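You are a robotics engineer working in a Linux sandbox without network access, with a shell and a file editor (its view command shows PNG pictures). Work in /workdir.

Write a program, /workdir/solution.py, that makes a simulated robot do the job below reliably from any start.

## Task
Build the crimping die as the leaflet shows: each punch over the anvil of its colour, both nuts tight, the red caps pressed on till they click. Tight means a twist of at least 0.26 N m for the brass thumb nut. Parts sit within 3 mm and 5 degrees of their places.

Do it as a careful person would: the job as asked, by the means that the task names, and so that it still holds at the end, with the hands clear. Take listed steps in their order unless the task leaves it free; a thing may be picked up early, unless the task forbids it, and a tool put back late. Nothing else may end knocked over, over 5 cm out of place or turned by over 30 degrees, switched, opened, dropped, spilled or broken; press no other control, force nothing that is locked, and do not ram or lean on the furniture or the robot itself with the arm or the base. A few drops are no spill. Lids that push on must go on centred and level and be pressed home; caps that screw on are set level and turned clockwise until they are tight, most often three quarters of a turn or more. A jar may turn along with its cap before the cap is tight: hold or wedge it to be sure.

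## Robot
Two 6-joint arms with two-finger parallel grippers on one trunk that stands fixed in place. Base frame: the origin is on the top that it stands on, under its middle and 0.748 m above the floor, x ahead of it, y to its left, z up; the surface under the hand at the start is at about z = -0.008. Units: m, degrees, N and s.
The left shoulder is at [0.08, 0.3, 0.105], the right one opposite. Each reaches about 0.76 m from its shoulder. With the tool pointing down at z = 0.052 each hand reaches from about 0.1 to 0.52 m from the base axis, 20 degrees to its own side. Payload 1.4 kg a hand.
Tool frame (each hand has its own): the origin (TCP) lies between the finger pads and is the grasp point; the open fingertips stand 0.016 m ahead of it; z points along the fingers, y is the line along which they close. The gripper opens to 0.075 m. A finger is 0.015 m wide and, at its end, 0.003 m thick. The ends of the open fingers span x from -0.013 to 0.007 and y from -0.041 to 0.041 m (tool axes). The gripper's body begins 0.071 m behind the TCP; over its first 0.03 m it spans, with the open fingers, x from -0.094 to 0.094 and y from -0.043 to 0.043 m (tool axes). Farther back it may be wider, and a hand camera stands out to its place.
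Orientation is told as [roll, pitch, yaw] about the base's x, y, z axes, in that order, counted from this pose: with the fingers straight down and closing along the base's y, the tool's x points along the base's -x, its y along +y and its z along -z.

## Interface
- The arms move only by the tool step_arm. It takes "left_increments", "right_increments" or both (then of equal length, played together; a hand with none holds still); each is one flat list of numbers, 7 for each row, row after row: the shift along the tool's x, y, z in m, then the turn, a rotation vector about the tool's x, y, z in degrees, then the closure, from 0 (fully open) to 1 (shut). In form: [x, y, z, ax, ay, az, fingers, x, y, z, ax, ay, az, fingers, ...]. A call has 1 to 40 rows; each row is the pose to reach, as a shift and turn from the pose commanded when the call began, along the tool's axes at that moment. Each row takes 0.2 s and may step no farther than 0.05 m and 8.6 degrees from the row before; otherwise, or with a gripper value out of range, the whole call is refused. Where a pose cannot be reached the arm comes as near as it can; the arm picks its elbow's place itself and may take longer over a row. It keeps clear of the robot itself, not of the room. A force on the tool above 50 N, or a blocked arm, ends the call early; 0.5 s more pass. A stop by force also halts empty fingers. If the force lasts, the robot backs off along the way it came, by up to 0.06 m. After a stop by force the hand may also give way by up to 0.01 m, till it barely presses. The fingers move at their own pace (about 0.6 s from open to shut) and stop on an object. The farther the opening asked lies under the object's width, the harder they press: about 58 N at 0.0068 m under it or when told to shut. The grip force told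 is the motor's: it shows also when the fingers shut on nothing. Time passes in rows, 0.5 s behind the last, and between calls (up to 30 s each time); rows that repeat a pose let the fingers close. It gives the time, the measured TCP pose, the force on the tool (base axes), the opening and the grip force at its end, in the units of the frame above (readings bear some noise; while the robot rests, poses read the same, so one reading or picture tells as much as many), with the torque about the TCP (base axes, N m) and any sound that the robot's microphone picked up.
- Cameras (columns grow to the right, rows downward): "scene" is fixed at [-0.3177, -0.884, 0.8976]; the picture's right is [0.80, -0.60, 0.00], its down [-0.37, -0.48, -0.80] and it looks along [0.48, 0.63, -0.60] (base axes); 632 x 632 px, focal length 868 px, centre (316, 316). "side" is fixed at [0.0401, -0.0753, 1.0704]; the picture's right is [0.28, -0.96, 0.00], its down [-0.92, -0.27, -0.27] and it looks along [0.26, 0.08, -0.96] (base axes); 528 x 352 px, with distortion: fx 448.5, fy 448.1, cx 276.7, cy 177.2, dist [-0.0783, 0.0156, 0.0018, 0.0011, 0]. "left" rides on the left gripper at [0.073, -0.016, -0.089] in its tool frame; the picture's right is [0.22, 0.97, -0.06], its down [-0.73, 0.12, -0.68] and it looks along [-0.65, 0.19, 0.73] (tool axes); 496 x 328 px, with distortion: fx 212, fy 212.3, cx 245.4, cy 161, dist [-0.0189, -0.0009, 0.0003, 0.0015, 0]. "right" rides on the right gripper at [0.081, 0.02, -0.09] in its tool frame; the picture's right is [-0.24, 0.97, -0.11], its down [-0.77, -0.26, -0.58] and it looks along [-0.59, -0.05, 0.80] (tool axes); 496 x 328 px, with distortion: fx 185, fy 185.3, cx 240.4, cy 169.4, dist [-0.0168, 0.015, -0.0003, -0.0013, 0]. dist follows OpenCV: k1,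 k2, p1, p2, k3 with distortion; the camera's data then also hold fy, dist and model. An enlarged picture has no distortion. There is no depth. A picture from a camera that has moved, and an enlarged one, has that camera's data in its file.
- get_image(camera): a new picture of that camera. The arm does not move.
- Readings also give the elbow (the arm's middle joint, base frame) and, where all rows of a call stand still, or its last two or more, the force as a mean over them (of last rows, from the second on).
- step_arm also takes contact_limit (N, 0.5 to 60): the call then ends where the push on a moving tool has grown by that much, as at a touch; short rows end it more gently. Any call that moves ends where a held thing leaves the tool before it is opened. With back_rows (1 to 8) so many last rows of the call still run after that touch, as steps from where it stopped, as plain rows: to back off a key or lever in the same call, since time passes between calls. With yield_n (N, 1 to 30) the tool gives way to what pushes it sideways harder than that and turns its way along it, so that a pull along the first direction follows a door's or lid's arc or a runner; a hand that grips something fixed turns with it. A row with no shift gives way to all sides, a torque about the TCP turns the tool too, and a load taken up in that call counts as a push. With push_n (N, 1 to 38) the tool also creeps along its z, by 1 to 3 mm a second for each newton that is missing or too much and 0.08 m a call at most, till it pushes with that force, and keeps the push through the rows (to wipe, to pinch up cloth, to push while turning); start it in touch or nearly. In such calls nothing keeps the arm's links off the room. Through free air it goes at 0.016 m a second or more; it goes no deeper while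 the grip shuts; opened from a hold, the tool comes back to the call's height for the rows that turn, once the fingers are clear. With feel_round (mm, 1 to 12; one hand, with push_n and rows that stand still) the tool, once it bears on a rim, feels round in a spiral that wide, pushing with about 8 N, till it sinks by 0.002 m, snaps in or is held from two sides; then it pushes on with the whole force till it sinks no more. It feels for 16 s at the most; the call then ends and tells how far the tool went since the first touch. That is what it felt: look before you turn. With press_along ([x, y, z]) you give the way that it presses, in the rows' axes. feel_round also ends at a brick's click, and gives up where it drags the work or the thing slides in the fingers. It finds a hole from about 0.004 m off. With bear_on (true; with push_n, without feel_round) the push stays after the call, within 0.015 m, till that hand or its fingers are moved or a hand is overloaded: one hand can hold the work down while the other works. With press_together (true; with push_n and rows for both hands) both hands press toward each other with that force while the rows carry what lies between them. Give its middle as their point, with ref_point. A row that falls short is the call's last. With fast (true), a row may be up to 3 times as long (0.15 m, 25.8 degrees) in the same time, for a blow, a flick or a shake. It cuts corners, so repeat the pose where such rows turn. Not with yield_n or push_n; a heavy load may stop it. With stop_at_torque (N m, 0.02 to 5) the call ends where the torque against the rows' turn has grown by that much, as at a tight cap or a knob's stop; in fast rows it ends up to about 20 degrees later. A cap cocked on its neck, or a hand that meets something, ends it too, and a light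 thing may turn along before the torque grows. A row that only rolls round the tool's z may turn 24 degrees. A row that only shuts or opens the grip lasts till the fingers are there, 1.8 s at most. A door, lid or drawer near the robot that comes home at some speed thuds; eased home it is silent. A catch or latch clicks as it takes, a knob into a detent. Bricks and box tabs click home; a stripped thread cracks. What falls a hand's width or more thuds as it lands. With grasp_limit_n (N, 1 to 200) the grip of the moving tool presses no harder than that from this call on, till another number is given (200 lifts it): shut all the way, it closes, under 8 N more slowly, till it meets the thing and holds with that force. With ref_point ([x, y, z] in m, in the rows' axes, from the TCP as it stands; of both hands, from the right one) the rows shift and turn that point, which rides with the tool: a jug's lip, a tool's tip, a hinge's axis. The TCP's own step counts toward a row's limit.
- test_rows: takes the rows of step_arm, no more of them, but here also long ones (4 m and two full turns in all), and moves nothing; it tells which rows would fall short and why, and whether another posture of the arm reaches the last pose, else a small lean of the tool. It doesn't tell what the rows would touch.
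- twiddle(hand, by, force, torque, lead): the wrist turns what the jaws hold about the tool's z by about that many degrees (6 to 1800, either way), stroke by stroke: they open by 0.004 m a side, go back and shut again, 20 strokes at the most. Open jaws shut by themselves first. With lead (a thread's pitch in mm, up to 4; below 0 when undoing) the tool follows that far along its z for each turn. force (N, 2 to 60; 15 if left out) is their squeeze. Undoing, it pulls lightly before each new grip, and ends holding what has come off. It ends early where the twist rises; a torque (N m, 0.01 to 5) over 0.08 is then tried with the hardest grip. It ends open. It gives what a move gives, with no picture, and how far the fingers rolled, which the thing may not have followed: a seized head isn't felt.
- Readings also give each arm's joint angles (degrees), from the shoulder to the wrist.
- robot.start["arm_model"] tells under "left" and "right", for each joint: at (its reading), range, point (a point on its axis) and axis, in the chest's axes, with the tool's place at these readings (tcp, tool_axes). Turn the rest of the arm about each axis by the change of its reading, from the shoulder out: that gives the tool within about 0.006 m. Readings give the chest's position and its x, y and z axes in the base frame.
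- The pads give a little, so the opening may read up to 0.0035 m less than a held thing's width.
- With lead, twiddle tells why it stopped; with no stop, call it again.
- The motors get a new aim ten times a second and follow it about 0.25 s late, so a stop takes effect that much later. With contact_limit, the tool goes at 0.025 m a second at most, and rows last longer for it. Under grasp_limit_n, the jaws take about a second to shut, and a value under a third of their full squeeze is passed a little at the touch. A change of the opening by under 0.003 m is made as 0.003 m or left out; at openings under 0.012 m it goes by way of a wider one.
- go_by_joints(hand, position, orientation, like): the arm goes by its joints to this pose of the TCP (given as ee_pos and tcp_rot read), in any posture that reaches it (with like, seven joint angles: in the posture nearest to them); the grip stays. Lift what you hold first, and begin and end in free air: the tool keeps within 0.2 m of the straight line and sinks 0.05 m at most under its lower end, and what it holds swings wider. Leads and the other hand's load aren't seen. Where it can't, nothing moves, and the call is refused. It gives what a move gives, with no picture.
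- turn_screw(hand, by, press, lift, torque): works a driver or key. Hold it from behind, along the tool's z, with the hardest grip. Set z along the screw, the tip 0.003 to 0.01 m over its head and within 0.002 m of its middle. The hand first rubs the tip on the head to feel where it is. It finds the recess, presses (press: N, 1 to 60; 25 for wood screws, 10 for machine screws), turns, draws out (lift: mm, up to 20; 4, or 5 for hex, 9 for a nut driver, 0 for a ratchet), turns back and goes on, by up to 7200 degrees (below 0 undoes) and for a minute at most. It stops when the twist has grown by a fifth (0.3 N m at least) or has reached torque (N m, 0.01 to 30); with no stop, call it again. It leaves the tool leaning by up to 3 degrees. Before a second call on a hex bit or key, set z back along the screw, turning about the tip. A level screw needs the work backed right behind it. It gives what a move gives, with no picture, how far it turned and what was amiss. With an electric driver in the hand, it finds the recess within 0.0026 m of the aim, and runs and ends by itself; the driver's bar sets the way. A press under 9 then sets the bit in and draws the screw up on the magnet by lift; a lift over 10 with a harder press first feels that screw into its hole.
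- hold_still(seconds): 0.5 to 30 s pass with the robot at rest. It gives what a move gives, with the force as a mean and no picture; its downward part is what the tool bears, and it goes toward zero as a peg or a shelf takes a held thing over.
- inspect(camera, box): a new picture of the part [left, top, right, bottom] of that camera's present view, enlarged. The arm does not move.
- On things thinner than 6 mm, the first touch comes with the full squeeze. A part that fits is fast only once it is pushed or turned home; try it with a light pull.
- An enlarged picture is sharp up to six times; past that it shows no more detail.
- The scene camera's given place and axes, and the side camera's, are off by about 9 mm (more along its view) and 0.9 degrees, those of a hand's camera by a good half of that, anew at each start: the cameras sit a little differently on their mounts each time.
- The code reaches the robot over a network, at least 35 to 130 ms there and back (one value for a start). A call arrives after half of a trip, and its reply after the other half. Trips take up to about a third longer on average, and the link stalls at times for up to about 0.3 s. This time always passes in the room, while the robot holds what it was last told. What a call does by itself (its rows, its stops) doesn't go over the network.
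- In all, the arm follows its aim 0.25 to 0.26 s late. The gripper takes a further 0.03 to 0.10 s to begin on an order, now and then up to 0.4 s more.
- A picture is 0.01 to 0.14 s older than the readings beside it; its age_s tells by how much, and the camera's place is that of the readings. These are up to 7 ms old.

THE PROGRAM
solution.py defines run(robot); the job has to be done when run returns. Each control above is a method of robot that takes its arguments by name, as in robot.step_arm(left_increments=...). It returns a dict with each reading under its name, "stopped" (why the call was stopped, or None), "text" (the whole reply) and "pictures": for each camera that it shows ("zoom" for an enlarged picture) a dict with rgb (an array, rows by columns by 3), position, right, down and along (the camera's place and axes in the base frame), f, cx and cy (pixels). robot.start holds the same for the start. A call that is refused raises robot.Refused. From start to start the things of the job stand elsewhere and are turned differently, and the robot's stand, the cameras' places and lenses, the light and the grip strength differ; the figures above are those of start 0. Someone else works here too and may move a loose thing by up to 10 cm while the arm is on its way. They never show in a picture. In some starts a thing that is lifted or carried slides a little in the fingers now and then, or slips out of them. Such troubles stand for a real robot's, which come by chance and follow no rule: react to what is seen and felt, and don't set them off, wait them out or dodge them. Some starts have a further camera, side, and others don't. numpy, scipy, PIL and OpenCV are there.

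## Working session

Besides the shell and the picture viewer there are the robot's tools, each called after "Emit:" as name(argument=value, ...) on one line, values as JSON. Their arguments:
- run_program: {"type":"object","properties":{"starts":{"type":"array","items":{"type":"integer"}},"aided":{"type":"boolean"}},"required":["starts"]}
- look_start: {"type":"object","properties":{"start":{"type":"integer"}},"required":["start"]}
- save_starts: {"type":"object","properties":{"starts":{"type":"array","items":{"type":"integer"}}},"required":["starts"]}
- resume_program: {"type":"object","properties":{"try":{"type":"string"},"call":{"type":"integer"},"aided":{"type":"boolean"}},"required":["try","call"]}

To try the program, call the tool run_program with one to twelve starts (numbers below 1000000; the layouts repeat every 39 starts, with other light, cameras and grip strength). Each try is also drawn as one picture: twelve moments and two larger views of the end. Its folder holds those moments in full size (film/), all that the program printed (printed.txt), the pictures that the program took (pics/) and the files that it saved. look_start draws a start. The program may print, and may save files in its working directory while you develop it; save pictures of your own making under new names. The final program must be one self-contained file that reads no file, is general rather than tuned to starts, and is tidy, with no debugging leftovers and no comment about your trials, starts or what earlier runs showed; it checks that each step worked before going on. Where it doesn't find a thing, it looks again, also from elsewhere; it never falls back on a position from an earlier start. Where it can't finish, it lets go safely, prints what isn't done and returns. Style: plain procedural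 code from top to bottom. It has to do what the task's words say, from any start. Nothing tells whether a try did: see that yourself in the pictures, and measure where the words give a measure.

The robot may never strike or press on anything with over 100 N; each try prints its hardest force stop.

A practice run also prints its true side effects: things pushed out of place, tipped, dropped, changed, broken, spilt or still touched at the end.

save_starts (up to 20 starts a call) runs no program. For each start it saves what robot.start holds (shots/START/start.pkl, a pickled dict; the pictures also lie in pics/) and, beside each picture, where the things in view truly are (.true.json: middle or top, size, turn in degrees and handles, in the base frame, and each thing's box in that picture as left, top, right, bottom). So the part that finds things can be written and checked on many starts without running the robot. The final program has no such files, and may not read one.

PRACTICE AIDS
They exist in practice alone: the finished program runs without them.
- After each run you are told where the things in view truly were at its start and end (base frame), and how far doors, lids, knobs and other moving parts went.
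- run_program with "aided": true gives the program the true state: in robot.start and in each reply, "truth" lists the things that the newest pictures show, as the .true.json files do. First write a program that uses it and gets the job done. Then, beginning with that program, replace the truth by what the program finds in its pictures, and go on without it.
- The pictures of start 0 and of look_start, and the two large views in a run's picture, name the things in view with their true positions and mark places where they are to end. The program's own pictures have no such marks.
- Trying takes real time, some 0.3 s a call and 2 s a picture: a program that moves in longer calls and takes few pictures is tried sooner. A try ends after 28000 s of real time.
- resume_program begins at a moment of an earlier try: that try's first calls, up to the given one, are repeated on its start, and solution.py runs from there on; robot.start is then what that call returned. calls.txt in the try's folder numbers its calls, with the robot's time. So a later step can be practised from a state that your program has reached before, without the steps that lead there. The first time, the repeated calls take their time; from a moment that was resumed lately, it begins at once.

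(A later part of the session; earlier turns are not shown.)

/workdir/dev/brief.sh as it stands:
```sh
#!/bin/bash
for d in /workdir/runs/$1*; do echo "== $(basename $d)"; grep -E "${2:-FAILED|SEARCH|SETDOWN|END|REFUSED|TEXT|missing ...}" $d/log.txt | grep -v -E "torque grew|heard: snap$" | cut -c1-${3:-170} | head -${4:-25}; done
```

Emit:
run_program(starts=[16,17,20,21,22,23])

```text
start 16: the program ran to its end; ended at 1724 s after 2725 calls; force stops 0; side effects: none; picture: runs/041_start16/film.png
truly, at the start (base frame, m): die shoe middle [0.206, -0.04, 0.047], turned 96.0 degrees; black anvil middle [0.112, 0.026, 0.013], turned -142.0 degrees; black punch middle [0.207, -0.25, 0.017], turned 23.0 degrees; gold anvil middle [0.254, 0.29, 0.013], turned -6.0 degrees; gold punch middle [0.267, -0.243, 0.017], turned 72.0 degrees; white terminal guide middle [-0.032, -0.219, 0.005], turned 77.0 degrees; stop collar middle [0.292, 0.136, 0.006], turned -134.0 degrees; green die spring middle [0.354, 0.153, 0.014], turned -170.0 degrees; stop collar middle [0.314, -0.351, 0.006], turned -7.0 degrees; green die spring middle [0.148, 0.248, 0.014], turned -81.0 degrees; blue punch plate middle [0.332, -0.015, 0.018], turned -59.0 degrees; clamp bridge middle [-0.038, 0.137, 0.011], turned 100.0 degrees; brass thumb nut middle [0.233, -0.195, 0.005], turned -61.0 degrees; red pillar cap middle [0.133, -0.411, 0.003], turned -102.0 degrees; brass thumb nut middle [0.25, 0.195, 0.005], turned 117.0 degrees; red pillar cap middle [0.126, -0.034, 0.003], turned -113.0 degrees
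truly, at the end (base frame, m): die shoe middle [0.206, -0.04, 0.047], turned 96.0 degrees; black anvil middle [0.208, -0.054, 0.025], turned -83.0 degrees; black punch middle [0.207, -0.25, 0.017], turned 23.0 degrees; gold anvil middle [0.204, -0.025, 0.025], turned -84.0 degrees; gold punch middle [0.267, -0.243, 0.017], turned 72.0 degrees; white terminal guide middle [-0.009, -0.302, 0.006], turned 80.0 degrees; stop collar middle [0.292, 0.136, 0.006], turned -134.0 degrees; green die spring middle [0.354, 0.153, 0.014], turned -170.0 degrees; stop collar middle [0.314, -0.351, 0.006], turned -7.0 degrees; green die spring middle [0.148, 0.248, 0.014], turned -81.0 degrees; blue punch plate middle [0.332, -0.015, 0.018], turned -59.0 degrees; clamp bridge middle [-0.038, 0.137, 0.011], turned 100.0 degrees; brass thumb nut middle [0.233, -0.195, 0.005], turned -61.0 degrees; red pillar cap middle [0.133, -0.411, 0.003], turned -102.0 degrees; brass thumb nut middle [0.25, 0.195, 0.005], turned 117.0 degrees; red pillar cap middle [0.126, -0.034, 0.003], turned -113.0 degrees
Not done: guide, collar, collar, spring, spring, plate, black punch, gold punch, bridge, nut, nut, cap, cap

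start 17: the program ran to its end; ended at 1197 s after 918 calls; force stops 0; side effects: none; picture: runs/041_start17/film.png
truly, at the start (base frame, m): die shoe middle [0.004, -0.468, 0.043], turned 9.0 degrees; black anvil middle [0.282, 0.045, 0.009], turned 77.0 degrees; black punch middle [0.402, -0.273, 0.014], turned -173.0 degrees; gold anvil middle [0.027, 0.088, 0.009], turned 142.0 degrees; gold punch middle [0.253, -0.478, 0.014], turned 72.0 degrees; white terminal guide middle [0.509, -0.45, 0.002], turned -23.0 degrees; stop collar middle [0.221, -0.356, 0.002], turned 124.0 degrees; green die spring middle [0.369, -0.085, 0.01], turned 90.0 degrees; stop collar middle [0.216, -0.224, 0.002], turned 161.0 degrees; green die spring middle [0.309, 0.001, 0.01], turned -79.0 degrees; blue punch plate middle [0.306, -0.316, 0.014], turned -73.0 degrees; clamp bridge middle [0.36, 0.088, 0.007], turned 125.0 degrees; brass thumb nut middle [0.307, -0.607, 0.002], turned -21.0 degrees; red pillar cap middle [0.261, -0.552, 0.0], turned -35.0 degrees; brass thumb nut middle [0.292, 0.123, 0.002], turned 109.0 degrees; red pillar cap middle [0.091, -0.091, 0.0], turned 44.0 degrees
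truly, at the end (base frame, m): die shoe middle [0.004, -0.468, 0.043], turned 9.0 degrees; black anvil middle [-0.009, -0.47, 0.021], turned 10.0 degrees; black punch middle [-0.01, -0.47, 0.071], turned 9.0 degrees; gold anvil middle [0.018, -0.465, 0.021], turned 10.0 degrees; gold punch middle [0.017, -0.465, 0.071], turned 9.0 degrees; stop collar middle [0.071, -0.456, 0.022], turned 26.0 degrees; green die spring middle [0.071, -0.457, 0.048], turned -102.0 degrees; stop collar middle [-0.062, -0.479, 0.022], turned 39.0 degrees; green die spring middle [-0.062, -0.479, 0.048], turned 126.0 degrees; blue punch plate middle [0.004, -0.468, 0.085], turned -171.0 degrees; clamp bridge middle [0.005, -0.467, 0.094], turned 9.0 degrees; brass thumb nut middle [-0.031, -0.473, 0.107], turned -138.0 degrees; red pillar cap middle [-0.062, -0.479, 0.091], turned -134.0 degrees; brass thumb nut middle [0.039, -0.462, 0.107], turned 140.0 degrees; red pillar cap middle [0.071, -0.457, 0.091], turned -18.0 degrees; wooden punch block middle [0.395, -0.44, 0.012], turned -48.0 degrees
The die is built.

start 20: the program ran to its end; ended at 1359 s after 1058 calls; force stops 0; side effects: none; picture: runs/041_start20/film.png
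truly, at the start (base frame, m): die shoe middle [0.345, -0.051, 0.042], turned -85.0 degrees; black anvil middle [0.231, 0.023, 0.01], turned -1.0 degrees; gold anvil middle [0.253, 0.217, 0.01], turned -13.0 degrees; gold punch middle [0.279, -0.36, 0.014], turned 158.0 degrees; white terminal guide middle [0.109, 0.154, 0.003], turned 34.0 degrees; stop collar middle [0.313, 0.279, 0.003], turned -70.0 degrees; green die spring middle [0.387, 0.19, 0.011], turned 70.0 degrees; stop collar middle [0.158, -0.018, 0.003], turned -17.0 degrees; green die spring middle [0.468, 0.224, 0.011], turned 17.0 degrees; blue punch plate middle [0.437, -0.026, 0.014], turned 93.0 degrees; clamp bridge middle [0.3, -0.261, 0.008], turned -52.0 degrees; brass thumb nut middle [0.461, -0.321, 0.003], turned -45.0 degrees; red pillar cap middle [0.565, -0.236, 0.001], turned 58.0 degrees; brass thumb nut middle [0.164, -0.096, 0.003], turned 88.0 degrees; red pillar cap middle [0.204, 0.141, 0.001], turned -59.0 degrees; wooden punch block middle [0.4, -0.255, 0.013], turned -108.0 degrees
truly, at the end (base frame, m): die shoe middle [0.345, -0.051, 0.042], turned -85.0 degrees; black anvil middle [0.344, -0.038, 0.021], turned -85.0 degrees; gold anvil middle [0.346, -0.064, 0.021], turned -85.0 degrees; gold punch middle [0.346, -0.064, 0.069], turned -86.0 degrees; white terminal guide middle [0.313, -0.053, 0.022], turned -85.0 degrees; stop collar middle [0.34, 0.014, 0.022], turned -105.0 degrees; green die spring middle [0.351, -0.116, 0.047], turned -31.0 degrees; stop collar middle [0.351, -0.115, 0.022], turned -35.0 degrees; green die spring middle [0.339, 0.014, 0.047], turned -16.0 degrees; blue punch plate middle [0.345, -0.051, 0.083], turned 95.0 degrees; clamp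 bridge middle [0.346, -0.051, 0.092], turned 94.0 degrees; brass thumb nut middle [0.348, -0.085, 0.104], turned -35.0 degrees; red pillar cap middle [0.351, -0.115, 0.089], turned 75.0 degrees; brass thumb nut middle [0.342, -0.017, 0.104], turned -12.0 degrees; red pillar cap middle [0.339, 0.014, 0.089], turned -43.0 degrees; wooden punch block middle [0.4, -0.255, 0.013], turned -108.0 degrees
The die is built.

start 21: the program ran to its end; ended at 1135 s after 881 calls; force stops 0; side effects: none; picture: runs/041_start21/film.png
truly, at the start (base frame, m): die shoe middle [0.289, -0.04, 0.041], turned -96.0 degrees; black anvil middle [0.24, 0.099, 0.009], turned 124.0 degrees; black punch middle [0.097, -0.147, 0.013], turned 158.0 degrees; gold anvil middle [0.341, 0.13, 0.009], turned 167.0 degrees; gold punch middle [0.165, -0.16, 0.013], turned -159.0 degrees; white terminal guide middle [0.207, 0.003, 0.002], turned -84.0 degrees; stop collar middle [0.47, -0.448, 0.002], turned -64.0 degrees; green die spring middle [0.375, 0.048, 0.01], turned -180.0 degrees; stop collar middle [0.205, -0.099, 0.002], turned -175.0 degrees; green die spring middle [0.217, 0.26, 0.01], turned 124.0 degrees; blue punch plate middle [0.39, -0.096, 0.014], turned -122.0 degrees; clamp bridge middle [0.315, -0.363, 0.007], turned 109.0 degrees; brass thumb nut middle [0.138, 0.063, 0.002], turned -84.0 degrees; red pillar cap middle [0.168, -0.29, 0.0], turned 48.0 degrees; brass thumb nut middle [0.453, 0.158, 0.002], turned -43.0 degrees; red pillar cap middle [0.392, -0.391, 0.0], turned -135.0 degrees
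truly, at the end (base frame, m): die shoe middle [0.289, -0.04, 0.041], turned -96.0 degrees; black anvil middle [0.291, -0.027, 0.02], turned 84.0 degrees; black punch middle [0.291, -0.027, 0.068], turned 83.0 degrees; gold anvil middle [0.288, -0.053, 0.02], turned 84.0 degrees; gold punch middle [0.288, -0.053, 0.068], turned -97.0 degrees; white terminal guide middle [0.258, -0.037, 0.021], turned -96.0 degrees; stop collar middle [0.296, 0.025, 0.021], turned -2.0 degrees; green die spring middle [0.296, 0.025, 0.046], turned 159.0 degrees; stop collar middle [0.282, -0.104, 0.021], turned 98.0 degrees; green die spring middle [0.282, -0.104, 0.046], turned 121.0 degrees; blue punch plate middle [0.289, -0.04, 0.082], turned -97.0 degrees; clamp bridge middle [0.289, -0.04, 0.09], turned -96.0 degrees; brass thumb nut middle [0.293, -0.006, 0.103], turned 68.0 degrees; red pillar cap middle [0.283, -0.104, 0.088], turned -3.0 degrees; brass thumb nut middle [0.285, -0.074, 0.103], turned -124.0 degrees; red pillar cap middle [0.296, 0.024, 0.088], turned -39.0 degrees
The die is built.

start 22: the program ran to its end; ended at 1457 s after 1172 calls; force stops 0; side effects: none; picture: runs/041_start22/film.png
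truly, at the start (base frame, m): die shoe middle [0.165, -0.08, 0.038], turned -172.0 degrees; black anvil middle [0.026, 0.135, 0.007], turned 19.0 degrees; black punch middle [0.215, -0.177, 0.011], turned -151.0 degrees; gold anvil middle [0.236, 0.101, 0.007], turned 62.0 degrees; gold punch middle [0.3, -0.346, 0.011], turned 159.0 degrees; white terminal guide middle [0.188, 0.062, 0.0], turned 59.0 degrees; stop collar middle [0.247, 0.043, 0.0], turned 57.0 degrees; green die spring middle [0.243, 0.233, 0.008], turned 7.0 degrees; stop collar middle [0.186, 0.179, 0.0], turned -112.0 degrees; green die spring middle [0.391, 0.14, 0.008], turned -149.0 degrees; blue punch plate middle [0.33, -0.087, 0.012], turned -103.0 degrees; clamp bridge middle [0.261, -0.252, 0.005], turned -13.0 degrees; brass thumb nut middle [0.361, -0.471, 0.0], turned -168.0 degrees; red pillar cap middle [0.45, -0.332, -0.001], turned -17.0 degrees; brass thumb nut middle [0.186, -0.288, 0.0], turned 9.0 degrees; red pillar cap middle [0.26, -0.345, -0.001], turned -98.0 degrees
truly, at the end (base frame, m): die shoe middle [0.094, -0.102, 0.038], turned -172.0 degrees; black anvil middle [0.108, -0.1, 0.018], turned 8.0 degrees; black punch middle [0.107, -0.1, 0.065], turned -172.0 degrees; gold anvil middle [0.082, -0.104, 0.018], turned 8.0 degrees; gold punch middle [0.081, -0.104, 0.065], turned -173.0 degrees; white terminal guide middle [0.09, -0.071, 0.019], turned 9.0 degrees; stop collar middle [0.157, -0.093, 0.019], turned 78.0 degrees; green die spring middle [0.031, -0.111, 0.043], turned 41.0 degrees; stop collar middle [0.032, -0.111, 0.019], turned -58.0 degrees; green die spring middle [0.158, -0.093, 0.043], turned 140.0 degrees; blue punch plate middle [0.095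, -0.102, 0.078], turned -172.0 degrees; clamp bridge middle [0.094, -0.102, 0.087], turned 9.0 degrees; brass thumb nut middle [0.128, -0.098, 0.099], turned -138.0 degrees; red pillar cap middle [0.157, -0.093, 0.084], turned 6.0 degrees; brass thumb nut middle [0.061, -0.107, 0.099], turned 40.0 degrees; red pillar cap middle [0.032, -0.111, 0.084], turned 112.0 degrees
The die is built.

start 23: the program ran to its end; ended at 1123 s after 882 calls; force stops 0; side effects: die nut1 was turned back after it was tightened; picture: runs/041_start23/film.png
truly, at the start (base frame, m): die shoe middle [0.328, -0.111, 0.046], turned 103.0 degrees; black anvil middle [0.361, 0.183, 0.014], turned 164.0 degrees; black punch middle [0.167, -0.351, 0.018], turned 86.0 degrees; gold anvil middle [0.172, 0.13, 0.014], turned 49.0 degrees; gold punch middle [0.422, 0.019, 0.018], turned -95.0 degrees; white terminal guide middle [0.317, -0.309, 0.007], turned -28.0 degrees; stop collar middle [0.238, -0.138, 0.007], turned -46.0 degrees; green die spring middle [0.063, 0.126, 0.015], turned 24.0 degrees; stop collar middle [0.388, -0.563, 0.007], turned 168.0 degrees; green die spring middle [0.216, 0.031, 0.015], turned -33.0 degrees; blue punch plate middle [0.421, -0.123, 0.018], turned -74.0 degrees; clamp bridge middle [0.298, 0.015, 0.012], turned 26.0 degrees; brass thumb nut middle [0.337, -0.4, 0.007], turned -69.0 degrees; red pillar cap middle [0.522, -0.437, 0.005], turned 104.0 degrees; brass thumb nut middle [0.162, 0.032, 0.007], turned 107.0 degrees; red pillar cap middle [0.302, 0.107, 0.005], turned -21.0 degrees
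truly, at the end (base frame, m): die shoe middle [0.328, -0.111, 0.046], turned 103.0 degrees; black anvil middle [0.331, -0.125, 0.025], turned 103.0 degrees; black punch middle [0.331, -0.125, 0.073], turned -77.0 degrees; gold anvil middle [0.325, -0.098, 0.025], turned 103.0 degrees; gold punch middle [0.325, -0.099, 0.073], turned -77.0 degrees; white terminal guide middle [0.36, -0.104, 0.026], turned 103.0 degrees; stop collar middle [0.343, -0.174, 0.026], turned -56.0 degrees; green die spring middle [0.314, -0.048, 0.051], turned 153.0 degrees; stop collar middle [0.313, -0.048, 0.026], turned -129.0 degrees; green die spring middle [0.344, -0.174, 0.051], turned -74.0 degrees; blue punch plate middle [0.328, -0.112, 0.087], turned -77.0 degrees; clamp bridge middle [0.329, -0.112, 0.095], turned 102.0 degrees; brass thumb nut middle [0.32, -0.078, 0.108], turned 2.0 degrees; red pillar cap middle [0.313, -0.049, 0.093], turned 115.0 degrees; brass thumb nut middle [0.336, -0.145, 0.108], turned 90.0 degrees; red pillar cap middle [0.343, -0.174, 0.093], turned 106.0 degrees
The die is built.
```

```bash
cd /workdir && ls runs | tail -6 && dev/brief.sh 041 "FAILED [^fa]|SEARCH|SETDOWN|END|REFUSED|TEXT [^t]|missing ..." 130 12
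```

```text
041_start16
041_start17
041_start20
041_start21
041_start22
041_start23
== 041_start16
242 FOUND ['nut(242,195,162) 0.93', 'collar(284,136,123) 0.93', 'gold anvil(246,290,174) 0.91', 'cap(117,-36,152) 0.91', 'bridge(-
428 FOUND ['nut(226,-196,176) 0.95', 'black punch(201,-252,-156) 0.95', 'collar(308,-351,28) 0.95', 'cap(128,-412,98) 0.92', 'gold
677   FAILED take
678 SEARCH guide(-38,-220,76)
699   FAILED plan_stopover
699 SEARCH guide(-15,-303,-99)
896   FAILED plan_stopover
896 SEARCH guide(-14,-302,-99)
920   FAILED plan_stopover
920 SEARCH guide(-17,-303,80)
1115   FAILED plan_stopover
1115 SEARCH guide(-14,-302,-99)
== 041_start17
306 SETDOWN
477   FAILED take
479 SEARCH spring(365,-81,-45)
918 END 15 1776 61 1197
== 041_start20
327   FAILED take
328 SEARCH collar(155,-15,-165)
563   FAILED take
564 SEARCH bridge(299,-258,-51)
587   FAILED take
588 SEARCH bridge(298,-259,-51)
611   FAILED take
612 SEARCH bridge(299,-258,-51)
699   FAILED enter
1058 END 15 2183 59 1359
== 041_start21
353   FAILED take
354 SEARCH collar(209,-102,-11)
881 END 15 2045 51 1135
== 041_start22
202   FAILED calibrate
665   TEXT step_arm stopped in row 6 (right hand): the held thing left the tool; the commanded pose is now the measured one
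666   FAILED take
669 SEARCH plate(319,-88,76)
985   FAILED enter
1172 END 15 2199 96 1457
== 041_start23
349   FAILED take
350 SEARCH collar(390,-566,-140)
719   FAILED enter
882 END 15 2066 54 1123
```

```bash
cd /workdir; awk '$1>=674 && $1<=678' runs/041_start16/log.txt | cut -c1-110; echo; awk '$1>=558 && $1<=640' runs/041_start20/log.txt | grep -v FOUND | cut -c1-110 | head -20; echo; awk '/JOB nut/{p=1} /JOB cap/{p=0} p' runs/041_start23/log.txt | cut -c1-100 | grep -v "held q"
```

```text
674   TEXT test_rows right hand would fall short: row 25, 26, 27 (row 25: the arm would meet the robot's body;
674   FAILED admitted
675 JOB guide(-38,-220,76) right cost 3.6 width 14.1 lean 8 [129. -18. 144.  59.  -5. -54.]
677   fit#18 guide q 0.10 shown 0.87 [ 7.47 -1.01 -0.16  0.01  0.02  0.9 ]
677   FAILED take
677   width 0.0274 0.1
678 SEARCH guide(-38,-220,76)

558    at [ 0.12  0.75 -0.79] lag 0.3 [4.0, 2.8, 2.1] 0.0197
561   fit#90 gold punch q 0.87 shown 0.47 [ 2.47  1.7  -0.75  0.46 -2.06 -1.07]
561 CHECKPOINT before bridge
561 JOB bridge(299,-258,128) right cost 2.1 width 26.8 lean 14 [ 10.  -1. 131.  45. -14. -61.]
563   fit#91 bridge q 0.84 shown 0.62 [ 1.89 -0.63 -0.16 -0.4  -0.51  0.02]
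563   FAILED take
563   width 0.0397 0.1
564 SEARCH bridge(299,-258,-51)
585 JOB bridge(298,-259,-51) right cost 2.1 width 26.8 lean 7 [  5.   2. 128.  48.  -7. -57.]
587   fit#92 bridge q 0.87 shown 0.65 [ 0.7   0.91 -0.39 -0.27 -0.44  0.34]
587   FAILED take
587   width 0.0397 0.1
588 SEARCH bridge(298,-259,-51)
609 JOB bridge(299,-258,128) right cost 2.7 width 26.8 lean 21 [ 14.  -4. 133.  43. -20. -65.]
611   fit#93 bridge q 0.85 shown 0.63 [ 1.08 -0.32 -0.08 -0.27 -0.48  0.09]
611   FAILED take
611   width 0.0397 0.1
612 SEARCH bridge(299,-258,-51)
633 JOB bridge(300,-259,-51) right cost 3.0 width 26.8 lean 20 [ 33.  -3. 140.  43. -21.  95.]
636   fit#94 bridge q 0.94 shown 0.76 [ 1.6  -1.1   0.02 -0.05 -0.28 -0.02]

577 JOB nut(162,29,117) right cost 1.5 width 22.8 lean 0 [73. 29. 92. 58.  1. -3.]
579   fit#100 nut q 0.71 shown 1.00 [-0.83 -0.35 -0.23  0.03  0.05 -0.78]
581   fit#101 nut q 0.63 shown 1.01 [-0.3   0.17 -0.02  0.01  0.06 -3.08]
588   width 0.0223 53.1
590   fit#103 shoe q 0.98 shown 0.31 [-0.8   0.29  0.06 -0.02 -0.06  0.19]
592    at [ 1.27  0.64 17.54] lag -2.1 [1.4, 2.2, 0.5] 0.0221
594   fit#106 shoe q 0.96 shown 0.30 [-0.41 -0.14  0.15 -0.07 -0.03 -0.15]
594   plate q 0.91 [ 0.43  0.6  -0.5   0.62  0.07  0.  ]
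595   fit#107 plate q 0.59 shown 0.08 [-0.07 -0.19 -0.07  0.21 -0.04  0.01]
596    at [-0.44 -0.67 13.07] lag -0.6 [0.6, 0.9, -0.1] 0.0221
597    at [-1.13 -0.21 11.67] lag -0.9 [-2.0, -2.3, -0.7] 0.0221
598    at [-0.39 -0.74  7.85] lag 3.8 [0.9, 0.2, 3.4] 0.0221
599    at [0.22 0.36 6.14] lag 2.1 [3.1, 1.4, 2.6] 0.0221
600    at [ 0.43 -0.45  6.45] lag 2.4 [3.5, 2.8, 6.1] 0.0221
601    at [0.55 0.49 6.44] lag 2.4 [2.6, 1.9, 3.9] 0.0221
602    at [0.03 0.07 6.65] lag 2.6 [2.0, 2.1, 2.5] 0.0221
604    at [-0.55  0.6   5.99] lag 1.9 [-3.7, -1.6, -1.7] 0.0221
607   fit#108 nut q 0.62 shown 1.00 [ 0.45  0.7   1.61  0.7  -0.   -0.3 ]
610   fit#109 shoe q 0.81 shown 0.30 [ 1.26  0.06 -0.28 -0.03 -0.14  0.21]
611   fit#110 shoe q 0.81 shown 0.33 [ 0.01  0.01  0.11 -0.02 -0.18 -0.03]
611   plate q 0.91 [-0.3  -0.1  -0.47 -1.64  0.29 -0.29]
612   fit#111 plate q 0.98 shown 0.05 [-0.03 -0.2  -0.05 -1.15  0.09 -0.  ]
618    twist 0.04 0.09 0.0221
624    twist 0.08 0.08 0.0226
630    twist 0.11 0.05 0.0226
636    twist 0.08 0.06 0.0221
642    twist 0.07 0.06 0.0223
648    twist 0.06 0.08 0.0226
654    twist 0.02 0.07 0.0226
660    twist 0.02 0.06 0.0221
666   TEXT step_arm stopped in row 6 (right hand): the torque grew by the amount asked; the commande
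667   FAILED follow
667 DRAW right 32 lean 0
671    twist -0.03 0.06 0.0343
673    twist 0.25 0.27 0.0221
674    twist 0.35 0.30 0.0221
675    twist 0.46 0.37 0.0221
676    twist 0.44 0.36 0.0221
677    twist 0.45 0.38 0.0221
678    twist 0.46 0.44 0.0221
679    twist 0.57 0.57 0.0221
680    twist 0.62 0.48 0.0221
683 CHECKPOINT before nut
683 JOB nut(338,-402,37) right cost 1.9 width 22.8 lean 0 [-20.  19. 108.  53.  -1.  -4.]
685   fit#112 nut q 0.74 shown 1.00 [ 0.6  -0.12  0.44  0.07  0.18 -0.29]
687   fit#113 nut q 0.63 shown 1.00 [ 0.37 -0.34  1.1   0.09  0.25  0.26]
694   width 0.0221 52.6
696   fit#115 shoe q 1.00 shown 0.14 [-0.96 -0.05  0.06 -0.01  0.03 -0.21]
698    at [-0.47 -1.88 19.02] lag -0.6 [5.0, 4.5, 1.7] 0.0221
700   fit#118 shoe q 1.00 shown 0.14 [-0.36 -0.3   0.14 -0.02  0.02  0.  ]
700   plate q 0.98 [-0.43  0.28 -0.03  1.72  0.08 -0.45]
701   fit#119 plate q 0.89 shown 0.07 [-0.06 -0.07 -0.03  0.27  0.01 -0.02]
702    at [ 0.7   2.83 10.12] lag -2.1 [-0.5, 0.0, -0.1] 0.0221
703    at [ 0.87  0.29 11.5 ] lag -1.8 [1.0, 2.2, 0.1] 0.0221
704    at [0.33 1.13 6.01] lag 1.1 [1.5, 3.0, 1.8] 0.0221
705    at [1.6 1.  6. ] lag 1.1 [5.0, 5.4, 2.9] 0.0218
706    at [ 1.84 -1.55  7.58] lag 2.7 [0.6, 2.1, 4.7] 0.0218
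707    at [ 0.04 -0.86  7.51] lag 2.6 [-0.7, 0.1, 2.8] 0.0221
708    at [0.53 0.24 6.5 ] lag 1.6 [0.5, 3.3, 2.7] 0.0221
709    at [0.64 0.18 6.51] lag 1.6 [1.3, 2.6, 1.9] 0.0221
710    at [-0.37 -0.87  7.72] lag 2.8 [0.6, 1.1, 2.3] 0.0221
711    at [-0.99 -0.33  7.91] lag 3.0 [2.6, 2.7, 3.2] 0.0221
712    at [-1.29  0.51  7.93] lag 3.0 [3.9, 4.2, 4.5] 0.0221
713    at [-0.86 -0.85  7.82] lag 2.9 [3.0, 1.6, 2.5] 0.0221
714    at [-1.51  1.25  7.93] lag 3.0 [3.1, 2.6, 5.4] 0.0221
715    at [-0.72 -0.68  7.51] lag 2.6 [1.8, 2.0, 3.2] 0.0221
716    at [0.94 0.31 6.1 ] lag 1.2 [-2.5, -2.6, -0.3] 0.0221
717    at [0.13 0.7  5.99] lag 1.1 [1.5, 2.7, 1.8] 0.0221
718    at [ 1.42 -0.83  7.78] lag 2.9 [3.0, 4.1, 4.9] 0.0221
719    at [1.44 0.61 6.18] lag 1.3 [2.0, 2.3, 3.6] 0.0221
719   FAILED enter
720    at [1.9  1.25 6.08] lag -0.1 [-1.6, -1.3, -1.3] 0.0221
723   fit#120 shoe q 1.00 shown 0.14 [-0.12  0.15 -0.19  0.    0.02  0.1 ]
725    at [ 1.74 -0.41 17.62] lag -2.0 [0.9, -0.1, 0.4] 0.0221
727   fit#123 shoe q 0.99 shown 0.13 [ 0.47  0.19  0.04  0.01 -0.01 -0.01]
727   plate q 0.98 [-0.17  0.07  0.41  1.77  0.05 -0.03]
728   fit#124 plate q 0.84 shown 0.09 [ 0.   -0.02 -0.16  0.19 -0.1   0.02]
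729    at [-1.24  0.38 10.82] lag -2.8 [0.6, 1.6, -0.5] 0.0218
730    at [-1.02 -0.32 11.41] lag -2.8 [-0.6, 0.3, 1.2] 0.0218
731    at [0.72 0.79 5.48] lag -0.3 [4.0, 5.1, 1.8] 0.0218
733    at [0.93 1.16 4.87] lag -0.9 [2.0, 3.4, 0.9] 0.0218
736   fit#125 nut q 0.68 shown 1.00 [ 0.98  1.23  0.53  1.16 -0.29  0.03]
739   fit#126 shoe q 0.82 shown 0.22 [ 1.08  0.39 -0.07  0.05 -0.04  0.09]
740   fit#127 shoe q 0.86 shown 0.24 [-0.09 -0.09 -0.03  0.01  0.02  0.05]
740   plate q 0.92 [ 0.32 -0.28 -1.18 -2.51 -0.04 -0.3 ]
741   fit#128 plate q 0.75 shown 0.03 [ 0.02  0.06  0.05 -0.03  0.    0.01]
747    twist 0.06 0.06 0.0221
753    twist 0.05 0.06 0.0221
759    twist 0.07 0.05 0.0221
765    twist 0.02 0.11 0.0221
771    twist 0.02 0.06 0.0221
777    twist 0.05 0.07 0.0221
783    twist 0.04 0.06 0.0221
789    twist 0.06 0.03 0.0218
794   TEXT step_arm stopped in row 14 (right hand): the torque grew by the amount asked; the command
795   FAILED follow
795 DRAW right 33 lean 0
798    twist -0.03 0.04 0.0341
800    twist 0.20 0.13 0.0221
801    twist 0.27 0.36 0.0221
802    twist 0.35 0.28 0.0221
803    twist 0.34 0.32 0.0221
804    twist 0.38 0.45 0.0221
805    twist 0.46 0.32 0.0221
806    twist 0.44 0.36 0.0221
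807    twist 0.40 0.25 0.0221
808    twist 0.56 0.35 0.0221
809    twist 0.61 0.51 0.0221
812 CHECKPOINT before cap
```

```bash
cd /workdir && sed -n '664,684p' runs/041_start23/calls.txt | cut -c1-170; awk '/JOB cap/{p=1} p' runs/041_start23/log.txt | cut -c1-90 | grep -v " q " | head -40; grep -h DRAW runs/03[239]*/log.txt runs/041*/log.txt | awk '{print $4}' | sort -n | uniq -c | tr '\n' ';'; cat > solution.py <<'E'
def run(robot):
    for cam in ("scene", "right"):
        print([(t["centre"], t["yaw"]) for t in robot.get_image(camera=cam)["truth"] if "nut" in t["name"]])
E
```

```text
664 750.3 s step_arm
665 756.1 s step_arm
666 758.0 s step_arm
667 758.8 s go_by_joints
668 760.0 s step_arm
669 768.5 s step_arm
670 771.3 s step_arm
671 772.2 s step_arm
672 773.4 s step_arm
673 774.2 s step_arm
674 774.9 s step_arm
675 775.7 s step_arm
676 776.5 s step_arm
677 777.2 s step_arm
678 778.0 s step_arm
679 778.8 s step_arm
680 779.5 s step_arm
681 780.7 s step_arm
682 781.9 s step_arm
683 783.0 s step_arm
684 788.7 s step_arm
812 JOB cap(304,106,90) right cost 1.9 width 22.8 lean 0 [65. 46. 63. 69.  1. 99.]
823   width 0.0214 53.0
828    at [-0.93  1.62 20.84] lag 1.2 [-0.7, -1.4, 0.3] 0.0214
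832    at [ 0.96 -0.01 11.03] lag 0.7 [0.3, -0.1, 0.2] 0.0214
833    at [ 0.77 -0.43 10.52] lag -0.3 [1.9, 0.6, 0.3] 0.0214
834    at [-0.54 -1.56  6.62] lag 3.8 [-1.8, 0.3, 1.1] 0.0214
835    at [ 0.63 -1.35  6.99] lag 4.1 [2.2, 0.6, 1.7] 0.0214
836    at [ 0.6  -0.02  6.18] lag 3.3 [2.3, 0.1, 1.7] 0.0214
837    at [-1.25  0.16  1.33] lag 2.9 [0.6, 0.4, 2.5] 0.0214
838    at [-2.38 -0.14  0.63] lag 14.6 [0.5, 0.3, 7.0] 0.0214
839    at [-2.63 -0.19  0.12] lag 22.1 [-0.1, 0.1, 11.8] 0.0214
840    at [-2.23 -0.19 -0.48] lag 29.2 [1.6, 0.7, 16.1] 0.0214
841    at [-1.69  0.21 -0.99] lag 36.3 [-2.4, -0.1, 17.8] 0.0214
842    at [-2.15  0.61 -1.76] lag 42.8 [-1.2, -0.4, 22.4] 0.0214
843   TEXT step_arm heard: snap
843    at [-1.68  1.81 -6.  ] lag 45.9 [0.7, -1.4, 25.6] 0.0214
844    at [-0.11  0.2   0.  ] lag 6.0 [-1.0, -1.1, 0.5] 0.0214
847 CHECKPOINT before cap
847 JOB cap(524,-441,139) right cost 1.8 width 22.8 lean 0 [-12.  48.  62.  70.  -1. 105.]
859   width 0.0214 53.3
863    at [-0.63  1.09 19.44] lag -0.2 [0.6, 2.2, -0.1] 0.0214
867    at [ 1.32 -0.24 13.01] lag 1.2 [1.9, 2.1, 0.9] 0.0214
868    at [-0.04  0.34 11.44] lag 0.7 [-1.3, -2.1, -1.1] 0.0214
869    at [-0.82 -0.38  5.74] lag 3.4 [1.6, 2.3, 1.6] 0.0214
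870    at [-0.49 -0.13  1.15] lag 4.2 [1.0, 1.8, 2.6] 0.0214
871    at [0.67 0.6  0.24] lag 16.7 [0.2, 0.7, 7.5] 0.0214
872    at [ 0.29  0.31 -0.15] lag 25.8 [3.7, 4.1, 12.2] 0.0214
873    at [ 1.08  0.86 -0.77] lag 34.2 [-0.7, -0.9, 14.8] 0.0214
874    at [ 1.96  1.44 -1.29] lag 42.8 [-0.8, 0.4, 19.6] 0.0214
875   TEXT step_arm heard: snap
875    at [ 1.92  1.44 -3.09] lag 49.9 [1.2, 0.6, 22.7] 0.0214
876    at [0.21 0.16 0.13] lag 3.2 [-0.9, 0.6, 0.3] 0.0214
882 END 15 2066 54 1123
      1 21;      1 22;      2 25;      1 26;      2 30;      5 31;     10 32;     15 33;      4 34;
```

Emit:
resume_program(try="041_start23", call=683, aided=true)

```text
start 23: the program ran to its end; ended at 783 s after 2 calls; force stops 0; side effects: the hand isn't clear of die nut1; picture: runs/042_start23/film.png
truly, at the start (base frame, m): die shoe middle [0.328, -0.111, 0.046], turned 103.0 degrees; black anvil middle [0.361, 0.183, 0.014], turned 164.0 degrees; black punch middle [0.167, -0.351, 0.018], turned 86.0 degrees; gold anvil middle [0.172, 0.13, 0.014], turned 49.0 degrees; gold punch middle [0.422, 0.019, 0.018], turned -95.0 degrees; white terminal guide middle [0.317, -0.309, 0.007], turned -28.0 degrees; stop collar middle [0.238, -0.138, 0.007], turned -46.0 degrees; green die spring middle [0.063, 0.126, 0.015], turned 24.0 degrees; stop collar middle [0.388, -0.563, 0.007], turned 168.0 degrees; green die spring middle [0.216, 0.031, 0.015], turned -33.0 degrees; blue punch plate middle [0.421, -0.123, 0.018], turned -74.0 degrees; clamp bridge middle [0.298, 0.015, 0.012], turned 26.0 degrees; brass thumb nut middle [0.337, -0.4, 0.007], turned -69.0 degrees; red pillar cap middle [0.522, -0.437, 0.005], turned 104.0 degrees; brass thumb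 nut middle [0.162, 0.032, 0.007], turned 107.0 degrees; red pillar cap middle [0.302, 0.107, 0.005], turned -21.0 degrees
truly, at the end (base frame, m): die shoe middle [0.328, -0.112, 0.046], turned 103.0 degrees; black anvil middle [0.331, -0.125, 0.025], turned 103.0 degrees; black punch middle [0.331, -0.125, 0.073], turned -77.0 degrees; gold anvil middle [0.325, -0.098, 0.025], turned 104.0 degrees; gold punch middle [0.325, -0.099, 0.073], turned -77.0 degrees; white terminal guide middle [0.359, -0.104, 0.026], turned 103.0 degrees; stop collar middle [0.343, -0.174, 0.026], turned -56.0 degrees; green die spring middle [0.314, -0.049, 0.051], turned 148.0 degrees; stop collar middle [0.313, -0.049, 0.026], turned -129.0 degrees; green die spring middle [0.344, -0.174, 0.051], turned -74.0 degrees; blue punch plate middle [0.328, -0.112, 0.087], turned -77.0 degrees; clamp bridge middle [0.328, -0.112, 0.095], turned 103.0 degrees; brass thumb nut middle [0.337, -0.4, 0.007], turned -69.0 degrees; red pillar cap middle [0.522, -0.437, 0.005], turned 104.0 degrees; brass thumb nut middle [0.336, -0.145, 0.108], turned 56.0 degrees; red pillar cap middle [0.302, 0.107, 0.005], turned -21.0 degrees
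[([0.337, -0.4, 0.007], -69.0), ([0.336, -0.145, 0.108], 56.0)]
[([0.337, -0.4, 0.007], -69.0), ([0.336, -0.145, 0.108], 56.0)]
```

```bash
cd /workdir; wc -l src/*.py; cat solution.py; cat src/j_run.py
```

```text
  205 src/a_geometry.py
  127 src/b_shapes.py
  227 src/c_vision.py
  271 src/d_motion.py
  164 src/e_calibrate.py
  313 src/f_survey.py
  135 src/g_plan.py
  106 src/h_handle.py
  295 src/i_assemble.py
   89 src/j_run.py
 1932 total
def run(robot):
    for cam in ("scene", "right"):
        print([(t["centre"], t["yaw"]) for t in robot.get_image(camera=cam)["truth"] if "nut" in t["name"]])


# ---------------------------------------------------------------- the job

def begin(robot):
    S.__dict__.clear()
    S.robot, S.reading, S.random = robot, robot.start, np.random.default_rng(0)
    S.errors = {hand: np.zeros(len(ERROR_SPREAD)) for hand in SIDE}
    S.cameras = robot.start["pictures"]
    S.bracket = {hand: inv(read_tool(hand)) @ camera_pose(S.cameras[hand]) for hand in SIDE}
    S.aim = {hand: read_tool(hand) for hand in SIDE}
    S.grip, S.in_hand, S.closure, S.held = {}, {}, dict.fromkeys(SIDE, 0.0), dict.fromkeys(SIDE)
    S.scale, S.things, S.barred, S.adrift = 1.0, [], {hand: [] for hand in SIDE}, set()
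    S.shoe = SimpleNamespace(kind="shoe", rest=np.eye(4), pose=np.eye(4))
    S.steps, S.done = leaflet_steps(), 0
    # Until the bench has been seen, the arms stay high over its far side.
    S.room = [upright_block(1.48, 0, 1, 2, 0.16), upright_block(1.54, 0, 1, 2, 0.3)]


def free_hand(hand):
    """Sets down what the hand holds, opens it and lifts it off the bench."""
    thing = S.held[hand]
    if holding(hand):
        set_down(hand, [spot @ S.grip[hand].rest for spot in free_spots(thing, tool_now(hand)[:2, 3])])
    if holding(hand):
        glide(hand, up(tool_aimed(hand), -corners_of(thing)[:, 2].min()), 0.005, contact_limit=6)
    if S.held[hand]:
        let_go(hand, LIFT)
    set_fingers(hand, max(opening(hand) + SPARE_TO_LEAVE, 0.03))
    if tool_aimed(hand)[2, 3] < 0.065:
        lift_off(hand, 0.07 - tool_aimed(hand)[2, 3])


def set_part(job):
    """Fetches a part of this step's kind and sets it on its seat."""
    for _ in range(12):
        loose = [thing for thing in loose_things() if thing.kind == job.kind]
        if not loose:
            return False
        plans = [plan_seating(thing, thing.pose, job) for thing in loose if upright(thing)]
        direct = min(filter(None, plans), key=lambda plan: plan.cost, default=None)
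        plan = direct or (plan_stopover(loose[0], job) if upright(loose[0]) else plan_righting(loose[0]))
        if not plan:
            search(loose[0])
            continue
        taken, fallen = take(plan), not upright(plan.thing)
        if taken and direct and insert(plan.hand, job) and seated(plan.hand, job, plan.thing):
            job.thing = plan.thing
            return True
        moved = taken and not direct and set_down(plan.hand, [plan.goal[None]])
        if not moved:
            S.barred[plan.hand].append(joints_for(plan.hand, plan.start @ plan.grip.reach))
            free_hand(plan.hand)
        if fallen or not moved:
            search(plan.thing)
    return False


def build():
    """Takes the leaflet's steps in their order, as far as they succeed."""
    for hand in SIDE:
        take_aim(hand)
        play(hand, links(hand, joint_line(hand, joints_aimed(hand), folded(0)))[3])
    if not survey():
        print("The die shoe was not found.")
        return
    S.steps = leaflet_steps()
    for job in S.steps:
        if not set_part(job) or job.kind == "nut" and not any(tighten(job) for _ in range(4)):
            return
        S.done += 1


def stand_clear():
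    for hand in SIDE:
        free_hand(hand)
    for hand in SIDE:
        park(hand)


def run(robot):
    begin(robot)
    for stage in (build, stand_clear):
        try:
            stage()
        except robot.Refused as refusal:
            print("The robot refused a move:", refusal)
    left = [job.kind for job in S.steps[S.done:]]
    print("Not done: " + ", ".join(left) if left else "The die is built.")
```

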